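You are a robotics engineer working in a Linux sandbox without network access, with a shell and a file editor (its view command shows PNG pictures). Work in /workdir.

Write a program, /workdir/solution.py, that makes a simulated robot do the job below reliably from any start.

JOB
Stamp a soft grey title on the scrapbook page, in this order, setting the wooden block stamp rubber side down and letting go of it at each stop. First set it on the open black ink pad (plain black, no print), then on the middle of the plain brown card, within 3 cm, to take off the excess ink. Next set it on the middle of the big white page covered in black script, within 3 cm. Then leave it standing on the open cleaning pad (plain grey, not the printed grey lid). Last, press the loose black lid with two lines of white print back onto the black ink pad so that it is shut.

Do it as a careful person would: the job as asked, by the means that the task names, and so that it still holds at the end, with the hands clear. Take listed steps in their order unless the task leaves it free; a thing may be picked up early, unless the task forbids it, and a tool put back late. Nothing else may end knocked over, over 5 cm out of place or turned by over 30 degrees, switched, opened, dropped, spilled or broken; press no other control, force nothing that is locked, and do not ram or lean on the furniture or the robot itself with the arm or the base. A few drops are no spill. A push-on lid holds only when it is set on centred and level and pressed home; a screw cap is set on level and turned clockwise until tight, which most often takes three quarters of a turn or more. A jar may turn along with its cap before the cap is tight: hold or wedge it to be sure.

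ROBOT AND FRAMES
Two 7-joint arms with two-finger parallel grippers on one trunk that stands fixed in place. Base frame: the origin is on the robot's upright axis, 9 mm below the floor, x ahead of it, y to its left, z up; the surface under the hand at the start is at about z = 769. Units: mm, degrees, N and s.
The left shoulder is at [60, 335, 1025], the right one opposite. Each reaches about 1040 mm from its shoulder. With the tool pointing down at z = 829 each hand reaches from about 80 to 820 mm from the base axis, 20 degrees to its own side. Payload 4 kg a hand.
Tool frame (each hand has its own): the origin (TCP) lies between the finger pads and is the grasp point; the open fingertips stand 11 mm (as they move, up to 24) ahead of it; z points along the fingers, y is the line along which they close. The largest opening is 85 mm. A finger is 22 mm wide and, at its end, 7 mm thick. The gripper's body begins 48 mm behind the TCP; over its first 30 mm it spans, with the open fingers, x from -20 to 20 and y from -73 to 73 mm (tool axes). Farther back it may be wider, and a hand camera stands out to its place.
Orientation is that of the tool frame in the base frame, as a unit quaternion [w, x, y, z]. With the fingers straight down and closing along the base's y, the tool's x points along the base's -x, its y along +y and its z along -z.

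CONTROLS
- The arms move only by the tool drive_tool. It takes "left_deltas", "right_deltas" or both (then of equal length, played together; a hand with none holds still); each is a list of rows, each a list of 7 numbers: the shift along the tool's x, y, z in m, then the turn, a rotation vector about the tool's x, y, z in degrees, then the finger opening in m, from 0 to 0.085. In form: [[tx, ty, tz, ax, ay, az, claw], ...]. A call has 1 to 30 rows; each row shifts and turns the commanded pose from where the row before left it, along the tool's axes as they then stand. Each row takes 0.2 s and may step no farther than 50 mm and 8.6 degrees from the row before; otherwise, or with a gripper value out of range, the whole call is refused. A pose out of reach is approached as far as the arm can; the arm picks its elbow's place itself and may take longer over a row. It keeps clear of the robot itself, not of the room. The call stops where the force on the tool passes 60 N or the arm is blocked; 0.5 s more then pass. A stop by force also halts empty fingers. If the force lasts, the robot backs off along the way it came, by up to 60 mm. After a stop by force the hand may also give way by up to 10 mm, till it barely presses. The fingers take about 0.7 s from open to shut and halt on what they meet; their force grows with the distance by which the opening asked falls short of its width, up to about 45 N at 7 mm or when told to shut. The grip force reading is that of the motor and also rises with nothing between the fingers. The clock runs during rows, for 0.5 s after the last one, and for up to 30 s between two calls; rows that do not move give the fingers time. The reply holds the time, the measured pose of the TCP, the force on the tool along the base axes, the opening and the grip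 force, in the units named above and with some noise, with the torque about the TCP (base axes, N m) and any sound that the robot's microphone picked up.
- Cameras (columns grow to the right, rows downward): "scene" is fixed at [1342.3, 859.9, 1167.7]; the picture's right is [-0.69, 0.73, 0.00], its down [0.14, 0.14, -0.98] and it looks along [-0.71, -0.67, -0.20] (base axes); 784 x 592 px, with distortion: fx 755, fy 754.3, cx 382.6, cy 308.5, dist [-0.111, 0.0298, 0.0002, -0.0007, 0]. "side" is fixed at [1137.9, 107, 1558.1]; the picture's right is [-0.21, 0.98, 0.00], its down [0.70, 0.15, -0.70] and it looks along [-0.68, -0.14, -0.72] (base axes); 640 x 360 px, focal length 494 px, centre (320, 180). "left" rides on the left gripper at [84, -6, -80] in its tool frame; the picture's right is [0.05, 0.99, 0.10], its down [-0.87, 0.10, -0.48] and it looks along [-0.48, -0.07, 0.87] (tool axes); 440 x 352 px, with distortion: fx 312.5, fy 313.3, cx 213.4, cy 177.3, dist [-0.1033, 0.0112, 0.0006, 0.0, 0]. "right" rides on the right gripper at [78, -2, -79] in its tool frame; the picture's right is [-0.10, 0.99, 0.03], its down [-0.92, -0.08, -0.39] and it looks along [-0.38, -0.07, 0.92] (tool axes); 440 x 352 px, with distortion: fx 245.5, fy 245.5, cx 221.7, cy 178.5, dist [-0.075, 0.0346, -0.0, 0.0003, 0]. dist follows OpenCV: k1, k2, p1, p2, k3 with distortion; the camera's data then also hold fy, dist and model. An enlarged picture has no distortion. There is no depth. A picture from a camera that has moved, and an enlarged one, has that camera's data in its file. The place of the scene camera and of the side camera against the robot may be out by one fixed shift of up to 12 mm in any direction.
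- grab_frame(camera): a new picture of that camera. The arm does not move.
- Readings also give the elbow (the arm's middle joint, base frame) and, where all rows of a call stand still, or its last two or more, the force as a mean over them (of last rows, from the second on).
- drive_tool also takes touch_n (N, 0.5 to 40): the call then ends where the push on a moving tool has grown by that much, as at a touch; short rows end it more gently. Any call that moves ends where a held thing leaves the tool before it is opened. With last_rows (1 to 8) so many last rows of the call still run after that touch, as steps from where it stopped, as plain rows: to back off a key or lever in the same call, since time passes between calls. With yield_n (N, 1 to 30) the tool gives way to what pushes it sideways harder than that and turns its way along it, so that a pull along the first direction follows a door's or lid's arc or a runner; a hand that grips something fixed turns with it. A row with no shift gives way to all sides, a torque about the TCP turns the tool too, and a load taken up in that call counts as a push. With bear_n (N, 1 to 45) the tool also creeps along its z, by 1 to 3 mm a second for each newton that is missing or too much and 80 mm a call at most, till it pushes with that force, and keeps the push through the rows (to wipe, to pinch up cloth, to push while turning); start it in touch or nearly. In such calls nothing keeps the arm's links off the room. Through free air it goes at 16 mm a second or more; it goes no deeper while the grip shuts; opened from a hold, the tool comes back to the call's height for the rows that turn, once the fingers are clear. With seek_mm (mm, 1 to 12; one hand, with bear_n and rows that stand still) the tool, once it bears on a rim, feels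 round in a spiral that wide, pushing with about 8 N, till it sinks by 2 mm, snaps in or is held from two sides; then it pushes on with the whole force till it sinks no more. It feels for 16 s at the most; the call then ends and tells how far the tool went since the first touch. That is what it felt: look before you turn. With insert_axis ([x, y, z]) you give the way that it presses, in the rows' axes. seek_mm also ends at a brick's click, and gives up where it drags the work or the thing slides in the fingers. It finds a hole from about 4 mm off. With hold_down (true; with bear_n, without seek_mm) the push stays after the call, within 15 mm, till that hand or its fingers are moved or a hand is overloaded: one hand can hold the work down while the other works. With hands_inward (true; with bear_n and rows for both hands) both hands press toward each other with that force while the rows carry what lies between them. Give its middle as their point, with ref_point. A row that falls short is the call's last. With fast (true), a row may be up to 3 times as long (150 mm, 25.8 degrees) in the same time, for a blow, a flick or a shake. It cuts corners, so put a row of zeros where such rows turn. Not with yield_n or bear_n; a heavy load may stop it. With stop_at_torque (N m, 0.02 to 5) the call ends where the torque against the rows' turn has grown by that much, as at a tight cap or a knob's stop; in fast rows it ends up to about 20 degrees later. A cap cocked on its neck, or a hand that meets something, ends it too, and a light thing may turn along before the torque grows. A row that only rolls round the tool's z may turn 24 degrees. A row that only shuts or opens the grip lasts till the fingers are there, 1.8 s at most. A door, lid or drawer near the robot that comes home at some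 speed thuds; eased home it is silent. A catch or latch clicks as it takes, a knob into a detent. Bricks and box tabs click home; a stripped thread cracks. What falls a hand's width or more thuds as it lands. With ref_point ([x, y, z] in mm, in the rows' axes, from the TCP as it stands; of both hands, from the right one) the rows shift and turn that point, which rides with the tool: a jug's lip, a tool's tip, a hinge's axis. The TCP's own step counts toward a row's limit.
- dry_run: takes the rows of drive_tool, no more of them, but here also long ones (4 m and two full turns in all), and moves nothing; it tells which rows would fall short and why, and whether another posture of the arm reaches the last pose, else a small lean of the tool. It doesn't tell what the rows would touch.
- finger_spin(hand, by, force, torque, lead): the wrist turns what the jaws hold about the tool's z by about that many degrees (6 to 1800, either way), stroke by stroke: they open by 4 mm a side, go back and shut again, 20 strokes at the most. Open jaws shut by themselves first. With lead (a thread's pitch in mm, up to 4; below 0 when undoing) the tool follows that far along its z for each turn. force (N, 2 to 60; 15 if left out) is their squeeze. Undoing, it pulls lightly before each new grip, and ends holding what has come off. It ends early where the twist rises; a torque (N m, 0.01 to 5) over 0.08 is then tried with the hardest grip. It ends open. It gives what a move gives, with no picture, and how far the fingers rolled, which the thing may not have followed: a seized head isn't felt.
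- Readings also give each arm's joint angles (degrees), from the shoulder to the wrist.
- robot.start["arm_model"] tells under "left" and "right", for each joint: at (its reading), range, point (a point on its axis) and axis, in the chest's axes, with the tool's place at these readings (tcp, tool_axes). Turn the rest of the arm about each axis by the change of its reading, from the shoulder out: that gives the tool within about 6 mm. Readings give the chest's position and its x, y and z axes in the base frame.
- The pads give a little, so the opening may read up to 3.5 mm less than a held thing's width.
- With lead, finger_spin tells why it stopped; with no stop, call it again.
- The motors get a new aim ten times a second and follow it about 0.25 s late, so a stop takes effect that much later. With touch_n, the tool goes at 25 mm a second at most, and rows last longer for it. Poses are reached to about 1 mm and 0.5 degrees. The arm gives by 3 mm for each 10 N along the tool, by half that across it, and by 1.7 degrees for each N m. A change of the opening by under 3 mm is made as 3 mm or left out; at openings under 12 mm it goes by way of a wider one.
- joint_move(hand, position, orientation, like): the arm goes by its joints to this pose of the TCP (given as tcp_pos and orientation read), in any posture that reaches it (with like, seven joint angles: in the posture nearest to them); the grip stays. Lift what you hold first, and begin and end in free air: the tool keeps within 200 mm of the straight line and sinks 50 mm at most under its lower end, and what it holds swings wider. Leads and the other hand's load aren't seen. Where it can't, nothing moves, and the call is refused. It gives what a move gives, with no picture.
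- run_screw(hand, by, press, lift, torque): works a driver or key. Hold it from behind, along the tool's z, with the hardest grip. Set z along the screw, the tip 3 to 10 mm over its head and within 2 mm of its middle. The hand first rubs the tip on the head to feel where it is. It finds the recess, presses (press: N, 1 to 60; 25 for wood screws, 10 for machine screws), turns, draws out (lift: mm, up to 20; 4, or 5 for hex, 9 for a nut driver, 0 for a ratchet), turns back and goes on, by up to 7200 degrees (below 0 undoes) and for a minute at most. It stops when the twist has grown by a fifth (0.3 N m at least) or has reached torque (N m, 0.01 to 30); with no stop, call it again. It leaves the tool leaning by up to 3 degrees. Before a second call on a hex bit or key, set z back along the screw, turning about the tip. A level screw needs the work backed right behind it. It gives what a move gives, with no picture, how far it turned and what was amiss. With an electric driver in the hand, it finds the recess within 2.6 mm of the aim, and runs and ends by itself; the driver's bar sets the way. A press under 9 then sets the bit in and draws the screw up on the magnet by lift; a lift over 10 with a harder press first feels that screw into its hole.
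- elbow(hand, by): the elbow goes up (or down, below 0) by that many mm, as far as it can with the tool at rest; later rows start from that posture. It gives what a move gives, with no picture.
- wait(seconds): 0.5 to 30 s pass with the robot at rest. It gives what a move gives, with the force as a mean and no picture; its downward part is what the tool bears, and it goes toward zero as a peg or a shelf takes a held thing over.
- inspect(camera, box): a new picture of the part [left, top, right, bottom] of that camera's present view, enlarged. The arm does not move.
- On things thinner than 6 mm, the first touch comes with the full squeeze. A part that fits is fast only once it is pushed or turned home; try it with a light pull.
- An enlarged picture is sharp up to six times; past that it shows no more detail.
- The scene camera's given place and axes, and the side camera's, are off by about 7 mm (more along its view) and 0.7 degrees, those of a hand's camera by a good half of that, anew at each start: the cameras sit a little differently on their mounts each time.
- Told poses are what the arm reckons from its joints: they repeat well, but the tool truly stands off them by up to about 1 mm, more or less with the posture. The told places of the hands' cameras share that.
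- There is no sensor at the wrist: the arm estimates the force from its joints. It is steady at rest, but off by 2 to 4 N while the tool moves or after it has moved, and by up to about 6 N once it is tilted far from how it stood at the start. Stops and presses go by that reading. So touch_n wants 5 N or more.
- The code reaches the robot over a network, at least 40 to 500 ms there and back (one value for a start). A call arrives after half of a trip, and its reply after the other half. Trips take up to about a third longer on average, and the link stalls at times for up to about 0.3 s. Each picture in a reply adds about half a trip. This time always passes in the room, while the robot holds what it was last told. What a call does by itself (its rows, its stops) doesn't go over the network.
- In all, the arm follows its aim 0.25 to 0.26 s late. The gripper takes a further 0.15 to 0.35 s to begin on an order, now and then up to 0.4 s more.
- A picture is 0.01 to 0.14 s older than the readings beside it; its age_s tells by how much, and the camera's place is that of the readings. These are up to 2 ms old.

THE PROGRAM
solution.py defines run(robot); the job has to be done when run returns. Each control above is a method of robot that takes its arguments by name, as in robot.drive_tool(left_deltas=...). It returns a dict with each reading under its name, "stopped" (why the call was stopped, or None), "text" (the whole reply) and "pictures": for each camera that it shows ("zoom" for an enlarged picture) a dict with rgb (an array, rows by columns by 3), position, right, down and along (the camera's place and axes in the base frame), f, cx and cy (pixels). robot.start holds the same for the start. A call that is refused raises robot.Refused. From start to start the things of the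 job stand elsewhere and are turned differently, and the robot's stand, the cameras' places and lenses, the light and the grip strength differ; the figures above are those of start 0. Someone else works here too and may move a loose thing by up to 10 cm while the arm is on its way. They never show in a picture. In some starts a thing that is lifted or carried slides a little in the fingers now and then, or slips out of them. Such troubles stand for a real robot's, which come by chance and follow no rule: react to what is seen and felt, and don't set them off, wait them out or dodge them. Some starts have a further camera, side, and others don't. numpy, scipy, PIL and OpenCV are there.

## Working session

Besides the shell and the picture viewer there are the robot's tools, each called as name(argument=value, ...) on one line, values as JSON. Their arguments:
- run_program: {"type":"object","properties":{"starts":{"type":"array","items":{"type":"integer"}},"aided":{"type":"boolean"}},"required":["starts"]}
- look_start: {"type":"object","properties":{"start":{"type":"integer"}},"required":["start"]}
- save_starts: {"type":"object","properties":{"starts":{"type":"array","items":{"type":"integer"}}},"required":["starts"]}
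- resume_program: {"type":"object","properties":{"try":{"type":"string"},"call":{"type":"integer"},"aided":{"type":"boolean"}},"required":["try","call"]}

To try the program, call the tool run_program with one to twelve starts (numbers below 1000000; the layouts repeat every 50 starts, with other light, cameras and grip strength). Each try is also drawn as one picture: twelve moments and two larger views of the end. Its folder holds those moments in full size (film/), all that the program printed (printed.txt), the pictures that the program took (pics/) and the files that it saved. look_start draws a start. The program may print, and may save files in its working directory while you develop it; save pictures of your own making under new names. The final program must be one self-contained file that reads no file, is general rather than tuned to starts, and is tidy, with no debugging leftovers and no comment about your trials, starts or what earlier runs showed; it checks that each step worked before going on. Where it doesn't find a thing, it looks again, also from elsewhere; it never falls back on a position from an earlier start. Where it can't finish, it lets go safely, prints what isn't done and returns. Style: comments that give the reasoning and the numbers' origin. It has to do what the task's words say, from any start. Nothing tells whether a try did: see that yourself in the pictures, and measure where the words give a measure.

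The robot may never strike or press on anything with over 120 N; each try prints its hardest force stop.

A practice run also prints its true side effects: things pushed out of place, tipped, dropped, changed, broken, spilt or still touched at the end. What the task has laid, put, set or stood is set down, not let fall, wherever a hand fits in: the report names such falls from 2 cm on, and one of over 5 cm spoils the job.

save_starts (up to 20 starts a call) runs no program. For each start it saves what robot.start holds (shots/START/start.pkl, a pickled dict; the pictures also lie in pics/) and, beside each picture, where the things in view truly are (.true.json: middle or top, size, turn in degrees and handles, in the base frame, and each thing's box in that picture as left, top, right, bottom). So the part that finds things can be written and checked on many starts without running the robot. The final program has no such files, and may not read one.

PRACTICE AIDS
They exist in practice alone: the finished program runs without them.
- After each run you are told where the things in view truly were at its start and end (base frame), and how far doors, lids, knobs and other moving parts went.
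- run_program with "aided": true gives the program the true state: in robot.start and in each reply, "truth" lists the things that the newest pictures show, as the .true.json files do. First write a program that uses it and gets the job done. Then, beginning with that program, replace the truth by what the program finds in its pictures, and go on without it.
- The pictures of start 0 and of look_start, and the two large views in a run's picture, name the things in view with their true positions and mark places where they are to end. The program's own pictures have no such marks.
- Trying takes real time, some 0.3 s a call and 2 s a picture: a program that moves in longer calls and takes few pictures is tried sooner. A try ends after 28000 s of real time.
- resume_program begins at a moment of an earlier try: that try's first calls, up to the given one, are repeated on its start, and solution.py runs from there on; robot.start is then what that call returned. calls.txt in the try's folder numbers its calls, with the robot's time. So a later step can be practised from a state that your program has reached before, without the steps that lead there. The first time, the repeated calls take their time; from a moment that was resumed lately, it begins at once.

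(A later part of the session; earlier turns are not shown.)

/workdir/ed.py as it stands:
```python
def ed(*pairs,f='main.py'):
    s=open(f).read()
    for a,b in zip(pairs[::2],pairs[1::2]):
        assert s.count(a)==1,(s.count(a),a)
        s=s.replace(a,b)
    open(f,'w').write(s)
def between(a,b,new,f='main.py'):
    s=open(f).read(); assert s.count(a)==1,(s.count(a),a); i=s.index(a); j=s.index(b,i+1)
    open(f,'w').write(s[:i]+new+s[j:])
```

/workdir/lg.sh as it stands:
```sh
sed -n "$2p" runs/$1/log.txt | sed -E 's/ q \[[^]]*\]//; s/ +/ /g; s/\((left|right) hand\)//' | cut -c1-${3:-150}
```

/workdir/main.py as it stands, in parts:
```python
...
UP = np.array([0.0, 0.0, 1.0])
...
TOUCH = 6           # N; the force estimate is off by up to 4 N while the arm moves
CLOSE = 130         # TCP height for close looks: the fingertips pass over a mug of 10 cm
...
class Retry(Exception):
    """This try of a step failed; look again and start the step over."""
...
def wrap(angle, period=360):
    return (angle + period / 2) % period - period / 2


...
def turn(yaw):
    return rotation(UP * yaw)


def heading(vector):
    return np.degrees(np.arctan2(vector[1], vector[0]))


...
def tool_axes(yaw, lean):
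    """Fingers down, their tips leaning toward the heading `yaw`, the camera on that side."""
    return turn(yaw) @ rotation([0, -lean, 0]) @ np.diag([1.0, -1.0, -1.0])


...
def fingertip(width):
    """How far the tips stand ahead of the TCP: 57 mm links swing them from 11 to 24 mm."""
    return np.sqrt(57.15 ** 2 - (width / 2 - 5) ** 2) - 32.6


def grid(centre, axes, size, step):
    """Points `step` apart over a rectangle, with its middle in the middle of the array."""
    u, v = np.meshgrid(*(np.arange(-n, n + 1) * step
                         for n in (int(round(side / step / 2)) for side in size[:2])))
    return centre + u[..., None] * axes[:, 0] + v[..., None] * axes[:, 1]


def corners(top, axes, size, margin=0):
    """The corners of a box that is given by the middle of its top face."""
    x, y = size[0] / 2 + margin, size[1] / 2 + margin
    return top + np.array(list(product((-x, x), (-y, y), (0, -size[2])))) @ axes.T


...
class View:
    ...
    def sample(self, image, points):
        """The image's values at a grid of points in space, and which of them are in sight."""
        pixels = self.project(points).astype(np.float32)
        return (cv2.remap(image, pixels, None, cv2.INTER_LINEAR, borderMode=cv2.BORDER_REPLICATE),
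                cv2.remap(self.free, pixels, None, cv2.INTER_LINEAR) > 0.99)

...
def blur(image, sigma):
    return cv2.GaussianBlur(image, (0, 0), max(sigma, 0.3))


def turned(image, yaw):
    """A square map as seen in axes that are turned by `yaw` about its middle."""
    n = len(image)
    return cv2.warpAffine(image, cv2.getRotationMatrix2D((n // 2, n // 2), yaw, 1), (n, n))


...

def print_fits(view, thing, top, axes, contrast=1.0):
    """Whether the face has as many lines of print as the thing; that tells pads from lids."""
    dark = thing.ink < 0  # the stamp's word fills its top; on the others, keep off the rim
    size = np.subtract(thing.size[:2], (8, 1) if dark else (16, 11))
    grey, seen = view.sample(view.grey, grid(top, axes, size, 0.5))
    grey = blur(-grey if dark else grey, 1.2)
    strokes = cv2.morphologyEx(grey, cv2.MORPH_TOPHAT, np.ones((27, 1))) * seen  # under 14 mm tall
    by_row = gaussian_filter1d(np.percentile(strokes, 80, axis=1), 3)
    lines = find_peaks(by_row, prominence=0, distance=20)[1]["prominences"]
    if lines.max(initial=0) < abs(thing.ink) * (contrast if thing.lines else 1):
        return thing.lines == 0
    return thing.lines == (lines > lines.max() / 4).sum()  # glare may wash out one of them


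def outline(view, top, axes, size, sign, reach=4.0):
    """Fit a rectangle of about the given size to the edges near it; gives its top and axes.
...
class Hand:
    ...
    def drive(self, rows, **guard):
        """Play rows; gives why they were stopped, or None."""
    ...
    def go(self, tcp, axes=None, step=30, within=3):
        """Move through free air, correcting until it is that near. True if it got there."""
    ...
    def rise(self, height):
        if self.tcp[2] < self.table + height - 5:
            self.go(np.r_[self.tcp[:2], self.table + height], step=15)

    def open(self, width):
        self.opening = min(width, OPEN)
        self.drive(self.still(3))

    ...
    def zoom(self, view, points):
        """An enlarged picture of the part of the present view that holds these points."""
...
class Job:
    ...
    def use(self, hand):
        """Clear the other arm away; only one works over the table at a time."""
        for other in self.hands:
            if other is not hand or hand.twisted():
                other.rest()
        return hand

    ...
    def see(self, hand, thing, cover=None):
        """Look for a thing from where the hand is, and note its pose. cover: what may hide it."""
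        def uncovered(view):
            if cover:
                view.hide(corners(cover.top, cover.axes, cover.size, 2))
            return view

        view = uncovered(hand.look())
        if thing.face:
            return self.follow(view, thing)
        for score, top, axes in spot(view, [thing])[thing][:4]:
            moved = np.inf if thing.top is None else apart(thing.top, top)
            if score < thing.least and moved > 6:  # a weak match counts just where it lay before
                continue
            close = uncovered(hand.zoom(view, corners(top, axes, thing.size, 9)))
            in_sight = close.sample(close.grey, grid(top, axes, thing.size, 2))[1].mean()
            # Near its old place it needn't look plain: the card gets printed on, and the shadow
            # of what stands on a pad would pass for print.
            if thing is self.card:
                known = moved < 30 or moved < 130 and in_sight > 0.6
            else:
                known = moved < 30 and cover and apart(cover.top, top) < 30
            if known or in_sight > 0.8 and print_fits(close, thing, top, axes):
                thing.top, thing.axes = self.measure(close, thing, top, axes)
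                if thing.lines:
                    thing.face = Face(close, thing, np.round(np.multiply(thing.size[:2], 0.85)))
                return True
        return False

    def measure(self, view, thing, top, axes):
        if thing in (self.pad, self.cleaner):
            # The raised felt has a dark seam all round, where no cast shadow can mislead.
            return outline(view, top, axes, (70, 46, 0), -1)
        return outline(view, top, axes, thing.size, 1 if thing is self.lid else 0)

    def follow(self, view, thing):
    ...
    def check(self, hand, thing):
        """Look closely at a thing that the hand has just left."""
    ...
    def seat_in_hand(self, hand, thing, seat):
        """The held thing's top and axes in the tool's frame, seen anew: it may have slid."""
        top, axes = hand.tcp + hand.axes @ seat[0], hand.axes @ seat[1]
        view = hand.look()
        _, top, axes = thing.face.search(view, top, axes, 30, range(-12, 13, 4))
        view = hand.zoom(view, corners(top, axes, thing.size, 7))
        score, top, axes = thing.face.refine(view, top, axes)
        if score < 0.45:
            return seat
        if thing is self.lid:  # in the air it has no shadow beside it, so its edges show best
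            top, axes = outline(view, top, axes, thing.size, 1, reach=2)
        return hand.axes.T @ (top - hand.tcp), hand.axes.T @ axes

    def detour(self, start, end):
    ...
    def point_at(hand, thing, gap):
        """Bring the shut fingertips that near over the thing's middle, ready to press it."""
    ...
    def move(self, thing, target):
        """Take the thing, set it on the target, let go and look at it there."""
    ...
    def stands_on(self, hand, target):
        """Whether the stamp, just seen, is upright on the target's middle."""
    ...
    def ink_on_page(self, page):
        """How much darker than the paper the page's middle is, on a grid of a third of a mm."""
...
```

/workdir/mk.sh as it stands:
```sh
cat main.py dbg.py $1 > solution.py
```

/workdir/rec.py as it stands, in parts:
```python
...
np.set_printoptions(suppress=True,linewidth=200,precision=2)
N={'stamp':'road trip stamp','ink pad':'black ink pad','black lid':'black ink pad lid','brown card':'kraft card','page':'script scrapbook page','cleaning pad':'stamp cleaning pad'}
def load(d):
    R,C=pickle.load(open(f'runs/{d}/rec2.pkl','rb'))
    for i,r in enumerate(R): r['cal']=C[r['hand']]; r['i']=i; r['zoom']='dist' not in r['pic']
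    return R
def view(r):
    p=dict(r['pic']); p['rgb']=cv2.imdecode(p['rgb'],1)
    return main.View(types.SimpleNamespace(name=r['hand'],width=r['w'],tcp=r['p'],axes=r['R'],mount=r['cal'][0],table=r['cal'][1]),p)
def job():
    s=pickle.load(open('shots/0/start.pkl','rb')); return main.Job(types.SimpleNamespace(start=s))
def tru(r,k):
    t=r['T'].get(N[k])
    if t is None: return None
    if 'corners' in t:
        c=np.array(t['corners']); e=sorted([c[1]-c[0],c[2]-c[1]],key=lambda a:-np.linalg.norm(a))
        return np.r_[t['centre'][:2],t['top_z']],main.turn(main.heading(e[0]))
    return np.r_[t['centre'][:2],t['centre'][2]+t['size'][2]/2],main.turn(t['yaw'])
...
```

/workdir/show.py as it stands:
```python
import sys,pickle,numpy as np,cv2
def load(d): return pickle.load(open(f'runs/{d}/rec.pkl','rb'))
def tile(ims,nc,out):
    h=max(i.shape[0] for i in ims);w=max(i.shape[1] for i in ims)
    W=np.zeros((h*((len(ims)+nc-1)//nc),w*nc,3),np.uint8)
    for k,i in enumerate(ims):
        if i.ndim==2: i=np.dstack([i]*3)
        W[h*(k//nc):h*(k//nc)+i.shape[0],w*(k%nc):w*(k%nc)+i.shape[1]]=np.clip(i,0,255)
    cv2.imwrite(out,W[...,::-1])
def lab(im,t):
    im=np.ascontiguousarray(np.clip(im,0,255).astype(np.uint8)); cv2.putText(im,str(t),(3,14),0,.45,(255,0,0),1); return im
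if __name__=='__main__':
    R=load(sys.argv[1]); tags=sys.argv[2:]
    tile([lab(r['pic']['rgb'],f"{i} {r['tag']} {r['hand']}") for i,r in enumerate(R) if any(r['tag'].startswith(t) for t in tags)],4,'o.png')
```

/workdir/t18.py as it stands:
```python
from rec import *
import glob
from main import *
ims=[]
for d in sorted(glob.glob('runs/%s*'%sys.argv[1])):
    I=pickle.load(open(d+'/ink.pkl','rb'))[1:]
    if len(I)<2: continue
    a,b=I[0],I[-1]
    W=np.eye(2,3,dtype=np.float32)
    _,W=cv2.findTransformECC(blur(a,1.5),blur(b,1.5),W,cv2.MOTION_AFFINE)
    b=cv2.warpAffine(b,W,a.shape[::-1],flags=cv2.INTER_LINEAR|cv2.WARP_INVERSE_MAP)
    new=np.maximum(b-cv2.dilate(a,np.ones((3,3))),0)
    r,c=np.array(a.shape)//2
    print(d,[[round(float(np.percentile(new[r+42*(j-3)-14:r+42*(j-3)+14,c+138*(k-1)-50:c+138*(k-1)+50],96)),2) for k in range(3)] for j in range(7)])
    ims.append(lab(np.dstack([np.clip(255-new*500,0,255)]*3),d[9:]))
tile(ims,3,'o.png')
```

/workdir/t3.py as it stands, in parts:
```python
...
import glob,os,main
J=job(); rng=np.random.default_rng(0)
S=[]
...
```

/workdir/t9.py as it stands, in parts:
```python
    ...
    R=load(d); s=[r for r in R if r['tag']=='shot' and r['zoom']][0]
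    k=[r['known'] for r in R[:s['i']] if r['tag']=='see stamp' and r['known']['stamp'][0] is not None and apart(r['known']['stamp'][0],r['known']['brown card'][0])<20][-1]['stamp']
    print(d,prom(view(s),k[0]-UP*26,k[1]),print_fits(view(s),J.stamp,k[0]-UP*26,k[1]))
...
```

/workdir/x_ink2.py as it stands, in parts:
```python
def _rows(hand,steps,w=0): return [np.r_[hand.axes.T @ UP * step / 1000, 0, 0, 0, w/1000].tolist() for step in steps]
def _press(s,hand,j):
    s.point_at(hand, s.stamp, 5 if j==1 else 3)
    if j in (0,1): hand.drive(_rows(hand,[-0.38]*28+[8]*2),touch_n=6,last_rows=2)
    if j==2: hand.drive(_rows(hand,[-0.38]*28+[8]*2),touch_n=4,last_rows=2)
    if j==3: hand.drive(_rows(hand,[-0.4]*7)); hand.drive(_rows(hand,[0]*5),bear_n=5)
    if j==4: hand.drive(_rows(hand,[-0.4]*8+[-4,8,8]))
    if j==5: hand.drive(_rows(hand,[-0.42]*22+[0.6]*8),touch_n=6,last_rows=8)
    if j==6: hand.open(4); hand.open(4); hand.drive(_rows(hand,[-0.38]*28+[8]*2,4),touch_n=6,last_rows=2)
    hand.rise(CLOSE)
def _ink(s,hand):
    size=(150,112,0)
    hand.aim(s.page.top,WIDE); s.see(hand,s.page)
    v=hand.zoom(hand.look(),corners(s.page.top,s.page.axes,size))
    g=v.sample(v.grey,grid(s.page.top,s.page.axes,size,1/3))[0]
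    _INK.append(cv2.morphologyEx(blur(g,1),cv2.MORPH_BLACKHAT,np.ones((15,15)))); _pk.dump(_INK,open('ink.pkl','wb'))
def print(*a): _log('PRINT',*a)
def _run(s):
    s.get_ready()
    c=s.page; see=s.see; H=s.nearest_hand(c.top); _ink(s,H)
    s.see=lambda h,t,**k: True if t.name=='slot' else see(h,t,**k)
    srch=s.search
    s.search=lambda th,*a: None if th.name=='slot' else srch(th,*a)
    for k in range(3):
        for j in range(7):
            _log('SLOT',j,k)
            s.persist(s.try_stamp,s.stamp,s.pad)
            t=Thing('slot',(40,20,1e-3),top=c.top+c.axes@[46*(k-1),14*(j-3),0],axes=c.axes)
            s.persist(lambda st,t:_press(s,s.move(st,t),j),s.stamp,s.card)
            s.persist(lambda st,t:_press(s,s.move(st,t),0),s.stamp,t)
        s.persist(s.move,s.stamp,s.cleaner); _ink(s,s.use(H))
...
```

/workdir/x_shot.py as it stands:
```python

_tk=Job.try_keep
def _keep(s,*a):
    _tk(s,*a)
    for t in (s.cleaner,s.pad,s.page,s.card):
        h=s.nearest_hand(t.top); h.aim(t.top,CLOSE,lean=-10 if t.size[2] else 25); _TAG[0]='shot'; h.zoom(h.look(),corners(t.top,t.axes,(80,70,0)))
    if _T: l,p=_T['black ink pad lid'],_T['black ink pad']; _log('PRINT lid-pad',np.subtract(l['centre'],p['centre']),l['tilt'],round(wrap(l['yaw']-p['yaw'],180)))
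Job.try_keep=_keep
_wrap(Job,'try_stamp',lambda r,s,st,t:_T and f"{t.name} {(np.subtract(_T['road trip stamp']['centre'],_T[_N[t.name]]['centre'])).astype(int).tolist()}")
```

View /workdir/o.png

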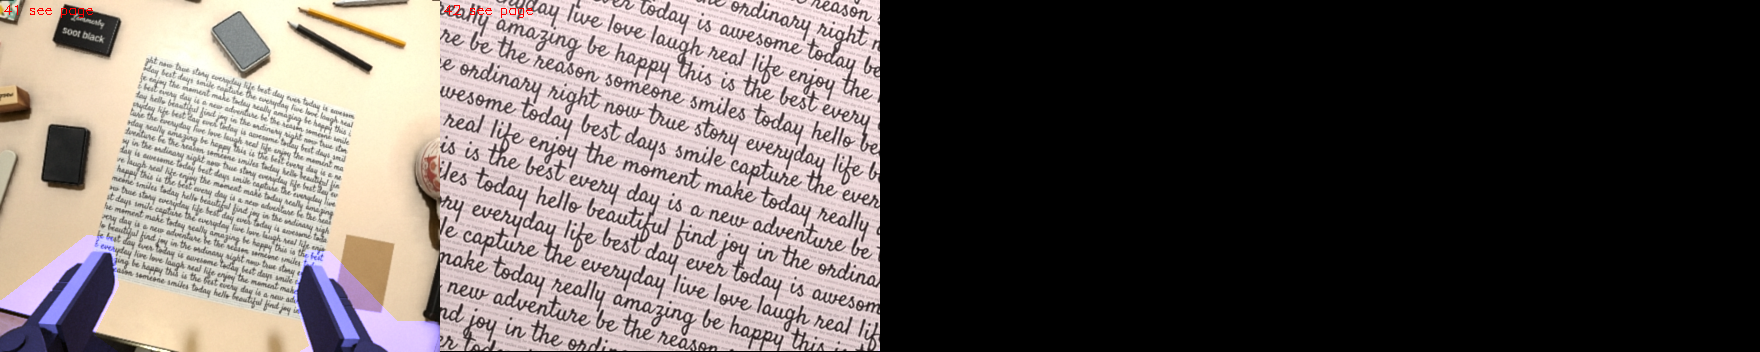

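```bash
cd /workdir && sh lg.sh 029_start29 54,60 170; grep -B4 -m1 "SEE stamp True" runs/028_start29/log.txt | cut -c1-150; python3 rec.py 029_start29 34 35 36
```

```text
SPOT #33 [[(0.79, [620.0, 22.0])]]
OUTLINE #34 [0.9 0.03 0. ] 2.30
SEE ink pad True #34 [620.79 22.26 766.1 ] ((12.3), (12.0), (0.0)) ERR [-0.21 -0.74 1.1 ] yaw 0.3 tilt 0.0/0
 77 155.3 d right 21 [500.8, -539.5, 1059.7] 0 15 F [1.8, 0.4, 1.6] w 85.3 
 78 159.6 d left 18 [628.0, 105.7, 982.0] -20 25 F [2.2, 1.2, -0.2] w 85.3 
SPOT #35 [[(0.23, [661.0, 116.0]), (0.12, [649.0, 395.0])]]
OUTLINE #36 [-0.19 6.51 0. ] 4.60
    79 157.8 d right 3 [500.9, -539.7, 1058.9] 0 15 F [0.7, -1.1, 1.4] w 85.3 q [-68  24 -56  87  17  65  12]   
    80 162.1 d left 18 [630.2, 107.0, 985.2] -20 25 F [2.5, 1.7, 0.3] w 85.3 q [  2  31 -30  86  26  43 -22]   
SPOT   #35 [[(0.23, [666.0, 116.0]), (0.13, [648.0, 395.0])]]
OUTLINE   #36 [4.   0.17 0.  ] 0.85
SEE stamp True #36 [664.35 119.28 780.  ] ((115.9), (26.0), (0.0)) ERR [0.35 0.28 1.  ] yaw -0.1 tilt 0.0/0
```

View /workdir/o.png

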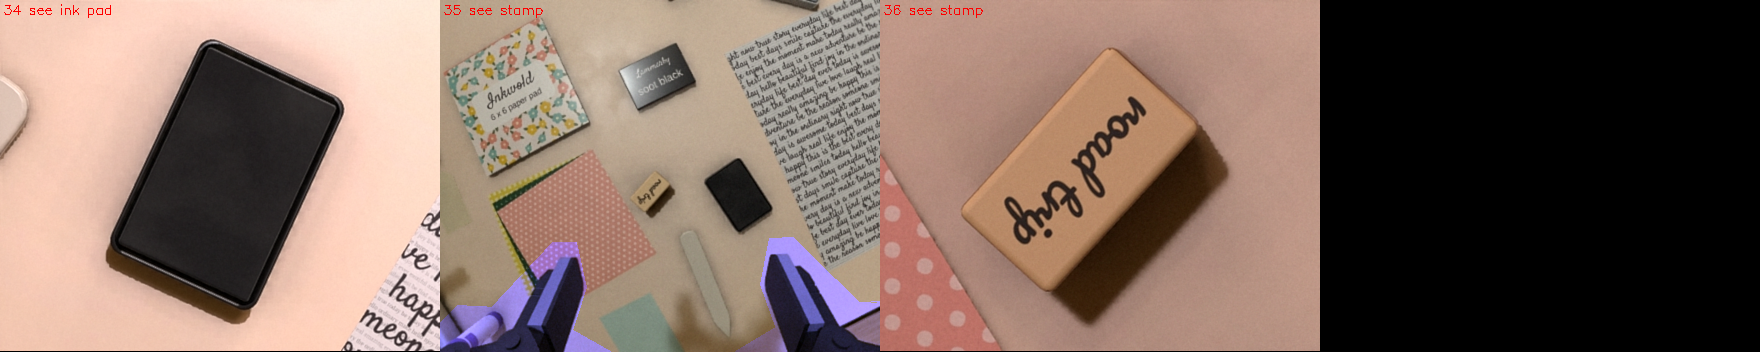

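```bash
cd /workdir && cat > t19.py <<'EOF'
from rec import *
import glob,re,os
from main import *
if not os.path.exists('first.pkl'):
    D=[]
    for d in sorted(glob.glob('runs/0*')):
        if not os.path.exists(d+'/rec2.pkl'): continue
        try: R=load(d[5:])
        except Exception as e: continue
        S=[r for r in R if r['tag']=='see stamp' and r['zoom'] and not r['holds'] and 'road trip stamp' in r['T'] and r['T']['road trip stamp']['tilt']<2]
        for k,r in enumerate(S[:1]+S[1:12:2]): r['run']=d[5:]; r['k']=k; D.append(r)
    pickle.dump(D,open('first.pkl','wb'))
D=pickle.load(open('first.pkl','rb'))
def word(view, top, size):
    step = 0.5
    grey, seen = view.sample(view.grey, grid(top, np.eye(3), (80, 80), step))
    ink = np.minimum(cv2.morphologyEx(blur(grey, 0.7), cv2.MORPH_BLACKHAT, np.ones((7, 7))), 0.5)*seen
    local = grid(np.zeros(3), np.eye(3), size, step)
    weight = np.float32(1 - (local[..., 0] / (0.42*size[0])) ** 8 - (local[..., 1] / (0.22*size[1])) ** 2).clip(-1)
    best=(-np.inf,)
    for yaw in range(0,180,2):
        scores=cv2.matchTemplate(turned(ink,yaw),weight,cv2.TM_CCORR)
        _,s,_,at=cv2.minMaxLoc(scores)
        best=max(best,(s,yaw,*(np.subtract(at,np.array(scores.shape[::-1])//2))))
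    return top+turn(best[1])@[*best[2:],0]*step,turn(best[1]),best[0]
rng=np.random.default_rng(0); E=[]
for r in D:
    v=view(r); t,A=tru(r,'stamp')
    if v.sample(v.grey,grid(t,A,(44,24),2))[1].mean()<0.95: continue
    top,axes,s=word(v,t+np.r_[rng.uniform(-7,7,2),0],(44,24,26))
    t2,a2=outline(v,top,axes,(44,24,26),0,reach=3) if r['k']==0 else (top,axes)
    e=[*abs(A.T@(top-t))[:2],wrap(heading(axes[:,0])-heading(A[:,0]),180),*abs(A.T@(t2-t))[:2],wrap(heading(a2[:,0])-heading(A[:,0]),180),s,r['k']]
    E.append(e)
    if max(e[0],e[1],e[3],e[4])>3.5 or (r['k']==0 and abs(e[5])>2): print(r['run'],r['i'],np.round(e,1))
E=np.array(E)
for m in (E[:,-1]==0,E[:,-1]>0): print(m.sum()); print(np.percentile(E[m],[0,10,50,90,100],axis=0).round(1))
EOF
python3 t19.py | tail -40
```

```text
026_start2 41 [  3.   16.1  -1.    3.   16.1  -1.  183.9   1. ]
027_start2 41 [  2.6  15.7  -1.    2.6  15.7  -1.  182.2   1. ]
028_start25 109 [  3.8  27.2  30.    3.8  27.2  30.  189.5   5. ]
53
[[  0.    0.   -4.    0.    0.   -0.7 136.3   0. ]
 [  0.2   0.2  -3.    0.1   0.   -0.4 158.    0. ]
 [  0.9   0.6  -1.    0.4   0.3  -0.1 175.3   0. ]
 [  2.    1.1   1.    1.1   0.9   0.4 187.7   0. ]
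 [  2.8   1.8   2.    2.3   1.4   0.9 213.2   0. ]]
274
[[  0.    0.   -5.    0.    0.   -5.   61.7   1. ]
 [  0.2   0.1  -2.    0.2   0.1  -2.  129.    1. ]
 [  0.8   0.6   0.    0.8   0.6   0.  187.1   3. ]
 [  1.7   1.3   1.    1.7   1.3   1.  209.6   5.7]
 [  3.8  27.2  30.    3.8  27.2  30.  218.9   6. ]]
```

```bash
cd /workdir && cat > t20.py <<'EOF'
import glob,re,sys,numpy as np
from collections import defaultdict
E=defaultdict(list)
for p in sys.argv[1:]:
  for f in sorted(glob.glob(f'runs/{p}*/log.txt')):
    for l in open(f):
        m=re.match(r'SEE (.*) True #(\d+).*ERR \[(.*)\] yaw (\S+)',l)
        if m:
            e=np.array(m[3].split(),float); E[m[1]].append((round(np.hypot(*e[:2]),1),abs(float(m[4])),f[5:-8]+'#'+m[2]))
for k,v in E.items():
    print(k,len(v),'p50/99',np.percentile([a[0] for a in v],[50,99]).round(1),'worst',[(float(a),b,c) for a,b,c in sorted(v)[-4:]],'yaw',[(float(a),b,c) for a,b,c in sorted(v,key=lambda a:a[1])[-2:]])
EOF
python3 t20.py 01[6-9] 02[2-8]; cat ed.py
```

```text
brown card 127 p50/99 [0.8 2.5] worst [(2.4, 0.0, '022_start14#121'), (2.4, 0.0, '022_start14#67'), (2.5, 0.0, '022_start14#59'), (2.8, 0.0, '022_start14#113')] yaw [(0.5, 0.0, '028_start34#97'), (0.2, 0.0, '028_start34#105')]
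cleaning pad 82 p50/99 [0.9 2.9] worst [(2.6, 0.1, '018_start4#77'), (2.7, 0.1, '028_start30#74'), (2.9, 0.3, '019_start31#29'), (3.0, 0.3, '026_start2#120')] yaw [(1.2, 0.6, '028_start25#29'), (1.1, 0.6, '028_start25#74')]
black lid 138 p50/99 [1. 3.] worst [(2.7, 0.3, '022_start22#31'), (2.8, 0.3, '016_start33#133'), (3.1, 0.1, '019_start31#31'), (3.1, 0.3, '019_start31#93')] yaw [(0.9, 0.6, '028_start34#138'), (0.6, 0.6, '028_start34#140')]
ink pad 141 p50/99 [0.9 2.5] worst [(2.4, 0.0, '019_start20#45'), (2.4, 0.6, '019_start31#39'), (2.5, 0.7, '019_start31#33'), (2.5, 0.7, '019_start31#87')] yaw [(0.4, 0.7, '022_start22#45'), (0.8, 0.7, '027_start2#145')]
stamp 639 p50/99 [0.8 2.3] worst [(2.4, 0.2, '019_start31#97'), (2.4, 0.4, '017_start10#44'), (2.4, 0.6, '016_start14#38'), (2.4, 0.9, '019_start31#35')] yaw [(0.8, 2.7, '026_start21#105'), (0.7, 2.7, '026_start21#109')]
page 101 p50/99 [1.8 3.9] worst [(3.7, 0.0, '026_start2#82'), (3.8, 0.0, '026_start2#127'), (3.9, 0.0, '026_start2#37'), (4.3, 0.0, '027_start2#37')] yaw [(2.4, 0.0, '028_start34#115'), (2.4, 0.0, '028_start34#126')]
def ed(*pairs,f='main.py'):
    s=open(f).read()
    for a,b in zip(pairs[::2],pairs[1::2]):
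        assert s.count(a)==1,(s.count(a),a)
        s=s.replace(a,b)
    open(f,'w').write(s)
def between(a,b,new,f='main.py'):
    s=open(f).read(); assert s.count(a)==1,(s.count(a),a); i=s.index(a); j=s.index(b,i+1)
    open(f,'w').write(s[:i]+new+s[j:])
```

```bash
cd /workdir && python3 - <<'EOF'
from ed import *
ed('''def print_fits(view, thing,''','''def word_pose(view, top, size):
    """Top and axes of a face near that place, by the one dark word along its middle. That shows
    even where the wood has the table's colour and its shadow makes the stronger edges."""
    step, reach, fits = 0.5, 9, []
    x, y, _ = np.moveaxis(grid(np.zeros(3), np.eye(3), size, step) / size, -1, 0)
    # The word takes up 84 % of the length and 44 % of the width; ink beyond counts against.
    weight = np.float32(1 - (x / 0.42) ** 8 - (y / 0.22) ** 2).clip(-1)
    for axes in map(turn, range(0, 180, 2)):
        grey, seen = view.sample(view.grey, grid(top, axes, np.add(size, 2 * reach), step))
        ink = cv2.morphologyEx(blur(grey, 0.7), cv2.MORPH_BLACKHAT, np.ones((7, 7))) * seen
        _, score, _, at = cv2.minMaxLoc(cv2.matchTemplate(ink.clip(0, 0.5), weight, cv2.TM_CCORR))
        fits.append((score, top + axes[:, :2] @ (np.multiply(at, step) - reach), axes))
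    return max(fits, key=lambda fit: fit[0])[1:]


def print_fits(view, thing,''',
'''            close = uncovered(hand.zoom(view, corners(top, axes, thing.size, 9)))
''','''            close = uncovered(hand.zoom(view, corners(top, axes, thing.size, 9)))
            if thing is self.stamp:
                top, axes = word_pose(close, top, thing.size)
''',
'''        return outline(view, top, axes, thing.size, 1 if thing is self.lid else 0)
''','''        if thing is self.lid:
            return outline(view, top, axes, thing.size, 1)
        return outline(view, top, axes, thing.size, 0, reach=3 if thing is self.stamp else 4)
''')
s=open('t19.py').read()
s=s.replace("top,axes,s=word(v,t+np.r_[rng.uniform(-7,7,2),0],(44,24,26))","top,axes=word_pose(v,t+np.r_[rng.uniform(-6,6,2),0],(44,24,26)); s=print_fits(v,J.stamp,top,axes)").replace("rng=np","J=job(); rng=np")
open('t19.py','w').write(s)
s=open('x_ink2.py').read()
i=s.index('def _press'); j=s.index('def _ink')
s=s[:i]+'''def _press(s,hand,j):
    if j==6:
        top=s.stamp.top; axes=tool_axes(heading(top-hand.shoulder),0); tcp=top+UP*fingertip(0); hand.opening=0
        hand.go(np.r_[tcp[:2], hand.table + CLOSE], axes); hand.reach(tcp+UP*3,axes)
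    else: s.point_at(hand, s.stamp, 3)
    if j in (6,7): hand.drive(_rows(hand,[-0.38]*28+[8]*2),touch_n=6,last_rows=2)
    if j<3: hand.drive(_rows(hand,[-0.5]*6+[-(6,8,11)[j],14,8]))
    if j==3: hand.drive(_rows(hand,[-0.5]*6+[-5,0,14,8]))
    if j==4: hand.drive(_rows(hand,[-10,14,8]))
    if j==5: hand.drive(_rows(hand,[-0.4]*7)); hand.drive(_rows(hand,[0]*4),bear_n=6)
    hand.rise(CLOSE)
'''+s[j:].replace("s.move(st,t),0)","s.move(st,t),7)")
open('x_ink2.py','w').write(s)
EOF
time python3 t19.py | tail -16; sh mk.sh x_ink2.py; grep -c slipped runs/028*/log.txt
```

```text
53
[[ 0.   0.  -3.   0.   0.  -0.7  1.   0. ]
 [ 0.1  0.1 -3.   0.1  0.1 -0.5  1.   0. ]
 [ 0.7  0.5 -1.   0.4  0.3 -0.1  1.   0. ]
 [ 2.   1.1  1.   1.1  0.9  0.4  1.   0. ]
 [ 3.   1.4  2.   2.3  1.4  0.9  1.   0. ]]
274
[[ 0.   0.  -4.   0.   0.  -4.   1.   1. ]
 [ 0.2  0.1 -2.   0.2  0.1 -2.   1.   1. ]
 [ 0.7  0.5  0.   0.7  0.5  0.   1.   3. ]
 [ 1.6  1.2  1.7  1.6  1.2  1.7  1.   5.7]
 [ 2.8  2.2  3.   2.8  2.2  3.   1.   6. ]]
runs/028_start25/log.txt:0
runs/028_start27/log.txt:0
runs/028_start29/log.txt:0
runs/028_start30/log.txt:0
runs/028_start32/log.txt:0
runs/028_start34/log.txt:0
real	0m37.574s
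user	0m37.375s
sys	0m0.264s
```

run_program(starts=[29,34,25], aided=true)

```text
start 29: the program ran to its end; ended at 3388 s after 2048 calls; force stops 0; side effects: none; picture: runs/030_start29/film.png
truly, at the start (base frame, mm): road trip stamp middle [664.0, 119.0, 766.0], turned 116.0 degrees; black ink pad middle [621.0, 23.0, 759.0], turned -168.0 degrees; kraft card middle [593.0, -415.0, 754.0], its own corners [[538.0, -383.0, 754.0], [547.0, -459.0, 754.0], [648.0, -446.0, 754.0], [639.0, -371.0, 754.0]], 100% lying open; script scrapbook page middle [647.0, -192.0, 754.0], its own corners [[484.0, -51.0, 754.0], [507.0, -355.0, 754.0], [811.0, -332.0, 754.0], [788.0, -28.0, 754.0]], 100% lying open; stamp cleaning pad middle [844.0, -144.0, 759.0], turned -125.0 degrees; glue stick cap middle [578.0, 385.0, 833.0], turned -106.0 degrees; glue stick middle [578.0, 385.0, 794.0], turned -106.0 degrees; embossing crank middle [713.0, 429.0, 877.0], turned to 0.0 degrees (shut 0.0, open 1440.0); ink dauber middle [429.0, 361.0, 781.0], turned -86.0 degrees; mint card middle [490.0, 200.0, 754.0], its own corners [[435.0, 231.0, 754.0], [444.0, 156.0, 754.0], [545.0, 168.0, 754.0], [536.0, 244.0, 754.0]], 100% lying open; pink dotted paper middle [651.0, 230.0, 754.0], its own corners [[563.0, 292.0, 754.0], [589.0, 142.0, 754.0], [739.0, 168.0, 754.0], [713.0, 318.0, 754.0]], 100% lying open; green sprig paper middle [657.0, 238.0, 754.0], its own corners [[574.0, 308.0, 754.0], [587.0, 156.0, 754.0], [739.0, 169.0, 754.0], [726.0, 321.0, 754.0]], 100% lying open; yellow check paper middle [662.0, 247.0, 754.0], its own corners [[586.0, 323.0, 754.0], [586.0, 171.0, 754.0], [738.0, 171.0, 754.0], [738.0, 323.0, 754.0]], 100% lying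 open; embossing folder's lid middle [590.0, 514.0, 791.0], turned to -0.0 degrees (shut 0.0, open 110.0); embossing folder middle [593.0, 515.0, 786.0], slid to 0.0 (shut 0.0, open 200.0); paper burnisher middle [528.0, 97.0, 757.0], turned 1.0 degrees
truly, at the end (base frame, mm): road trip stamp middle [843.0, -144.0, 778.0], turned -145.0 degrees; black ink pad middle [621.0, 24.0, 759.0], turned -168.0 degrees; kraft card middle [592.0, -411.0, 754.0], its own corners [[536.0, -381.0, 754.0], [548.0, -456.0, 754.0], [648.0, -440.0, 754.0], [636.0, -365.0, 754.0]], 100% lying open; script scrapbook page middle [647.0, -192.0, 754.0], its own corners [[484.0, -51.0, 754.0], [507.0, -355.0, 754.0], [811.0, -332.0, 754.0], [788.0, -28.0, 754.0]], 100% lying open; stamp cleaning pad middle [844.0, -144.0, 759.0], turned -125.0 degrees; glue stick cap middle [578.0, 385.0, 833.0], turned -106.0 degrees; embossing folder's lid middle [590.0, 514.0, 791.0], turned to -0.0 degrees (shut 0.0, open 110.0); embossing folder middle [593.0, 515.0, 786.0], slid to 0.0 (shut 0.0, open 200.0); embossing crank middle [713.0, 429.0, 877.0], turned to 0.0 degrees (shut 0.0, open 1440.0); glue stick middle [578.0, 385.0, 794.0], turned -106.0 degrees; embossing machine middle [694.0, 534.0, 810.0], turned -80.0 degrees; ink dauber middle [429.0, 361.0, 781.0], turned -86.0 degrees; paper burnisher middle [528.0, 97.0, 757.0], turned 1.0 degrees; journaling pen middle [889.0, -266.0, 758.0], turned -99.0 degrees; black ink pad lid middle [790.0, 60.0, 757.0], turned -86.0 degrees; coffee mug middle [754.0, -487.0, 800.0], turned -90.0 degrees
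truly, parts that move: embossing crank turns from 0 (shut) to 1440 (open) degrees: 0 at the start, 0 to 0 on the way, 0 at the end; embossing folder's lid turns from 0 (shut) to 110 (open) degrees: -0 at the start, -0 to -0 on the way, -0 at the end; embossing folder slides from 0 (shut) to 200 (open) mm: 0 at the start, 0 to 0 on the way, 0 at the end; punch lever turns from 0 (shut) to 12 (open) degrees: -0 at the start, -0 to -0 on the way, -0 at the end; paper pad's cover turns from 0 (shut) to 180 (open) degrees: -0 at the start, -0 to -0 on the way, -0 at the end

start 34: the program ran to its end; ended at 3223 s after 2055 calls; force stops 0; side effects: none; picture: runs/030_start34/film.png
truly, at the start (base frame, mm): road trip stamp middle [598.0, -2.0, 767.0], turned 158.0 degrees; black ink pad middle [713.0, 29.0, 760.0], turned -123.0 degrees; kraft card middle [606.0, -459.0, 755.0], its own corners [[553.0, -424.0, 755.0], [558.0, -500.0, 755.0], [659.0, -493.0, 755.0], [655.0, -417.0, 755.0]], 100% lying open; script scrapbook page middle [673.0, -239.0, 755.0], its own corners [[518.0, -90.0, 755.0], [524.0, -394.0, 755.0], [828.0, -389.0, 755.0], [823.0, -84.0, 755.0]], 100% lying open; stamp cleaning pad middle [838.0, -158.0, 761.0], turned -2.0 degrees; glue stick cap middle [634.0, 330.0, 834.0], turned -96.0 degrees; ink dauber middle [488.0, 325.0, 782.0], turned -89.0 degrees; glue stick middle [634.0, 330.0, 795.0], turned -96.0 degrees; embossing crank middle [712.0, 376.0, 877.0], turned to 0.0 degrees (shut 0.0, open 1440.0); mint card middle [540.0, 161.0, 755.0], its own corners [[486.0, 196.0, 755.0], [491.0, 119.0, 755.0], [593.0, 126.0, 755.0], [588.0, 202.0, 755.0]], 100% lying open; embossing folder's lid middle [596.0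, 470.0, 792.0], turned to -0.0 degrees (shut 0.0, open 110.0); embossing folder middle [599.0, 471.0, 787.0], slid to 0.0 (shut 0.0, open 200.0); pink dotted paper middle [702.0, 181.0, 755.0], its own corners [[618.0, 248.0, 755.0], [635.0, 97.0, 755.0], [787.0, 115.0, 755.0], [769.0, 266.0, 755.0]], 100% lying open; green sprig paper middle [708.0, 190.0, 755.0], its own corners [[630.0, 264.0, 755.0], [634.0, 111.0, 755.0], [787.0, 116.0, 755.0], [782.0, 268.0, 755.0]], 100% lying open; yellow check paper middle [714.0, 198.0, 755.0], its own corners [[643.0, 278.0, 755.0], [634.0, 126.0, 755.0], [786.0, 117.0, 755.0], [795.0, 269.0, 755.0]], 100% lying open; paper burnisher middle [565.0, 66.0, 757.0], turned 8.0 degrees
truly, at the end (base frame, mm): road trip stamp middle [838.0, -158.0, 779.0], turned 179.0 degrees; black ink pad middle [714.0, 29.0, 760.0], turned -123.0 degrees; kraft card middle [610.0, -465.0, 755.0], its own corners [[556.0, -432.0, 755.0], [563.0, -508.0, 755.0], [664.0, -499.0, 755.0], [657.0, -423.0, 755.0]], 100% lying open; script scrapbook page middle [673.0, -240.0, 755.0], its own corners [[518.0, -90.0, 755.0], [524.0, -395.0, 755.0], [829.0, -389.0, 755.0], [823.0, -84.0, 755.0]], 100% lying open; stamp cleaning pad middle [838.0, -158.0, 761.0], turned -2.0 degrees; embossing folder's lid middle [596.0, 470.0, 792.0], turned to -0.0 degrees (shut 0.0, open 110.0); embossing folder middle [599.0, 471.0, 787.0], slid to 0.0 (shut 0.0, open 200.0); embossing crank middle [712.0, 376.0, 877.0], turned to 0.0 degrees (shut 0.0, open 1440.0); glue stick cap middle [634.0, 330.0, 834.0], turned -96.0 degrees; journaling pen middle [889.0, -331.0, 758.0], turned -89.0 degrees; embossing machine middle [701.0, 481.0, 811.0], turned -84.0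 degrees; ink dauber middle [488.0, 325.0, 782.0], turned -89.0 degrees; coffee mug middle [763.0, -540.0, 801.0], turned -93.0 degrees; glue stick middle [634.0, 330.0, 795.0], turned -96.0 degrees; pencil middle [952.0, -355.0, 758.0], turned -90.0 degrees; black ink pad lid middle [831.0, 4.0, 758.0], turned -89.0 degrees
truly, parts that move: embossing crank turns from 0 (shut) to 1440 (open) degrees: 0 at the start, 0 to 0 on the way, 0 at the end; embossing folder's lid turns from 0 (shut) to 110 (open) degrees: -0 at the start, -0 to -0 on the way, -0 at the end; embossing folder slides from 0 (shut) to 200 (open) mm: 0 at the start, 0 to 0 on the way, 0 at the end; paper pad's cover turns from 0 (shut) to 180 (open) degrees: -0 at the start, -0 to -0 on the way, -0 at the end

start 25: the program ran to its end; ended at 3832 s after 2034 calls; force stops 0; side effects: none; picture: runs/030_start25/film.png
truly, at the start (base frame, mm): road trip stamp middle [598.0, -98.0, 772.0], turned 39.0 degrees; black ink pad middle [499.0, -78.0, 765.0], turned -35.0 degrees; kraft card middle [548.0, -516.0, 760.0], its own corners [[495.0, -481.0, 760.0], [499.0, -557.0, 760.0], [600.0, -551.0, 760.0], [596.0, -475.0, 760.0]], 100% lying open; script scrapbook page middle [615.0, -297.0, 760.0], its own corners [[461.0, -146.0, 760.0], [465.0, -451.0, 760.0], [770.0, -447.0, 760.0], [766.0, -142.0, 759.0]], 100% lying open; stamp cleaning pad middle [769.0, -142.0, 766.0], turned -79.0 degrees; glue stick cap middle [578.0, 291.0, 839.0], turned -66.0 degrees; mint card middle [483.0, 104.0, 760.0], its own corners [[430.0, 139.0, 760.0], [435.0, 63.0, 760.0], [536.0, 69.0, 760.0], [532.0, 145.0, 760.0]], 100% lying open; paper burnisher middle [506.0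, 19.0, 762.0], turned 2.0 degrees; pink dotted paper middle [646.0, 124.0, 760.0], its own corners [[562.0, 191.0, 760.0], [579.0, 40.0, 760.0], [730.0, 57.0, 760.0], [713.0, 208.0, 760.0]], 100% lying open; green sprig paper middle [652.0, 132.0, 760.0], its own corners [[574.0, 206.0, 760.0], [578.0, 54.0, 760.0], [730.0, 58.0, 760.0], [726.0, 210.0, 760.0]], 100% lying open; glue stick middle [578.0, 291.0, 800.0], turned -66.0 degrees; yellow check paper middle [658.0, 140.0, 760.0], its own corners [[587.0, 221.0, 760.0], [577.0, 69.0, 760.0], [729.0, 59.0, 760.0], [739.0, 211.0, 760.0]], 100% lying open; ink dauber middle [432.0, 269.0, 787.0], turned -90.0 degrees; embossing crank middle [702.0, 323.0, 882.0], turned to 0.0 degrees (shut 0.0, open 1440.0); blank gift tag middle [757.0, 271.0, 760.0], its own corners [[786.0, 293.0, 760.0], [717.0, 293.0, 760.0], [717.0, 248.0, 760.0], [786.0, 248.0, 760.0]], 100% lying open; embossing folder's lid middle [594.0, 427.0, 797.0], turned to -0.0 degrees (shut 0.0, open 110.0)
truly, at the end (base frame, mm): road trip stamp middle [769.0, -142.0, 784.0], turned 70.0 degrees; black ink pad middle [499.0, -78.0, 765.0], turned -35.0 degrees; kraft card middle [548.0, -513.0, 760.0], its own corners [[494.0, -479.0, 760.0], [501.0, -555.0, 760.0], [602.0, -546.0, 760.0], [595.0, -470.0, 760.0]], 100% lying open; script scrapbook page middle [615.0, -297.0, 760.0], its own corners [[461.0, -146.0, 760.0], [465.0, -451.0, 760.0], [769.0, -447.0, 760.0], [766.0, -142.0, 759.0]], 100% lying open; stamp cleaning pad middle [769.0, -142.0, 766.0], turned -79.0 degrees; embossing folder's lid middle [594.0, 427.0, 797.0], turned to -0.0 degrees (shut 0.0, open 110.0); embossing folder middle [597.0, 427.0, 792.0], slid to 0.0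 (shut 0.0, open 200.0); glue stick cap middle [578.0, 291.0, 839.0], turned -66.0 degrees; embossing crank middle [702.0, 323.0, 882.0], turned to 0.0 degrees (shut 0.0, open 1440.0); embossing machine middle [700.0, 429.0, 816.0], turned -89.0 degrees; journaling pen middle [823.0, -424.0, 763.0], turned -122.0 degrees; glue stick middle [578.0, 291.0, 800.0], turned -66.0 degrees; coffee mug middle [704.0, -598.0, 806.0], turned -93.0 degrees; black ink pad lid middle [774.0, -54.0, 763.0], turned -90.0 degrees; ink dauber middle [432.0, 269.0, 787.0], turned -90.0 degrees; paper burnisher middle [506.0, 19.0, 762.0], turned 2.0 degrees
truly, parts that move: embossing crank turns from 0 (shut) to 1440 (open) degrees: 0 at the start, 0 to 0 on the way, 0 at the end; embossing folder's lid turns from 0 (shut) to 110 (open) degrees: -0 at the start, -0 to -0 on the way, -0 at the end; embossing folder slides from 0 (shut) to 200 (open) mm: 0 at the start, 0 to 0 on the way, 0 at the end; paper pad's cover turns from 0 (shut) to 180 (open) degrees: -0 at the start, -0 to -0 on the way, -0 at the end; album cover turns from 0 (shut) to 180 (open) degrees: -0 at the start, -0 to -0 on the way, -0 at the end
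```

```bash
cd /workdir; python3 t18.py 030; for s in 25 29 34; do grep -E "PRINT|Error" runs/030_start$s/log.txt | cut -c1-100 | sort | uniq -c; done; grep -h "bear_n" runs/030*/log.txt | sed -E 's/.*F \[[^,]*,[^,]*, ([^]]*)\].*/\1/' | tr '\n' ' '
```

```text
runs/030_start25 [[0.28, 0.39, 0.25], [0.41, 0.1, 0.09], [0.23, 0.38, 0.24], [0.08, 0.09, 0.26], [0.77, 0.36, 0.22], [0.29, 0.39, 0.08], [0.28, 0.38, 0.37]]
runs/030_start29 [[0.08, 0.33, 0.2], [0.4, 0.36, 0.07], [0.23, 0.36, 0.24], [0.37, 0.08, 0.31], [0.27, 0.27, 0.57], [0.8, 0.23, 0.22], [0.0, 0.08, 0.21]]
runs/030_start34 [[0.08, 0.34, 0.26], [0.39, 0.1, 0.24], [0.36, 0.24, 0.08], [0.07, 0.09, 0.26], [0.38, 0.26, 0.22], [0.37, 0.25, 0.22], [0.36, 0.0, 0.0]]
6.2 5.6 6.9 6.5 6.7 5.2 7.4 6.8 6.2 
```

```bash
cd /workdir; grep -c "SEE .* False" runs/030*/log.txt runs/029*/log.txt; python3 - <<'EOF'
import glob,re,numpy as np
S=[];F=[]
for f in glob.glob('runs/030*/log.txt')+glob.glob('runs/028*/log.txt')+glob.glob('runs/026*/log.txt'):
    L=open(f).read().split('\n')
    for i,l in enumerate(L):
        if l.startswith('SEE stamp True') and L[i-1].startswith('REFINE'):
            S.append(max(float(L[i-2].split()[-1]),float(L[i-3].split()[-1]))); F.append(float(L[i-1].split()[-1]))
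print(len(S),np.percentile(S,[0,1,10,50]),np.percentile(F,[0,1,10,50]))
EOF
grep -n -B3 "SEE .* False" runs/029_start32/log.txt | cut -c1-100 | head -30; grep -n -B14 "missed" runs/029_start32/log.txt | sed -E 's/ q \[[^]]*\]//; s/ +/ /g' | cut -c1-140
```

```text
runs/030_start25/log.txt:0
runs/030_start29/log.txt:0
runs/030_start34/log.txt:0
runs/029_start25/log.txt:0
runs/029_start29/log.txt:42
runs/029_start32/log.txt:0
runs/029_start34/log.txt:0
532 [0.88 0.89 0.92 0.94] [0.97 0.97 1.   1.  ]
2928-PLAN stamp>ink pad 2.3 left q3 lean 19
2929- 1996 3393.9 d left 15 [578.5, -17.5, 884.6] -96 19 F [0.3, 0.5, 1.4] w 85.0 
2930- 1997 3395.2 d left 3 [578.6, -17.6, 884.7] -95 19 F [0.3, 0.5, 1.4] w 85.0 
2931-SEARCH #632 0.94
2932-SEARCH #632 0.89
2933-REFINE #633 1.00
2934-SEE stamp True #633 [582.98 -25.34 780.76] ((-5.8), (26.0), (0.0)) ERR [-1.02 -0.34 -0.24] yaw 0.2 tilt 0.0/0
2935- 2000 3397.9 d left 3 [583.5, -20.7, 875.3] -96 19 F [-0.2, 1.8, 1.1] w 60.5 
2936- 2001 3399.9 d left 7 [583.2, -20.5, 818.5] -96 19 F [-0.5, 1.1, 1.9] w 60.5 
2937- MOVED road trip stamp [584.0, -25.0, 768.0] -6.0 -> [494.0, -23.0, 768.0] -5.0 0
2938- 2002 3403.0 d left 12 [583.0, -21.1, 784.1] -96 19 F [0.7, 1.1, 1.5] w 60.5 ['touch_n'] 
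2939- 2003 3404.5 d left 3 [583.0, -21.1, 784.2] -96 19 F [0.7, 1.1, 1.5] w 52.3 
2940- 2004 3407.2 d left 8 [583.2, -21.0, 787.2] -96 19 F [0.3, 0.8, 0.4] w 36.3 ['touch_n'] 
2941- 2005 3408.2 d left 2 [583.1, -21.0, 787.1] -96 19 F [0.2, 0.7, 0.3] w 36.3 
2942:PRINT Trouble with the stamp: the fingers missed the stamp. Looking again.
```

```bash
cd /workdir && python3 - <<'EOF'
from ed import *
between('''        if target is not self.cleaner and not self.press_stamp(''','''    def ink_on_page(''','''        if target is not self.cleaner and not self.press_stamp(self.use(hand), target):
            self.check(hand, stamp)  # a press that wasn't felt counts if the stamp is still there
            if not self.stands_on(hand, target):
                raise Retry("it wasn't under the fingers")

    def press_stamp(self, hand, target):
        """Its own weight is too little to pass ink on, so press it once, and lift off in the
        same call. True if the stamp was felt."""
        def rows(*steps):
            return [np.r_[hand.axes.T @ UP * step / 1000, 0, 0, 0, 0].tolist() for step in steps]

        self.point_at(hand, self.stamp, 3)
        if target is self.card:
            # Only a dab, or the card takes too much ink; the arm gives these 10 mm at under 35 N.
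            felt = hand.drive(rows(-13, 14, 8))
        else:
            felt = hand.drive(rows(*[-0.38] * 28, 8, 8), touch_n=TOUCH, last_rows=2)  # 2 mm/s
        hand.rise(CLOSE)
        return bool(felt)

''')
EOF
sh mk.sh x_shot.py; cp main.py main_v7.py; python3 -c "import main"
```

```text
(no output)
```

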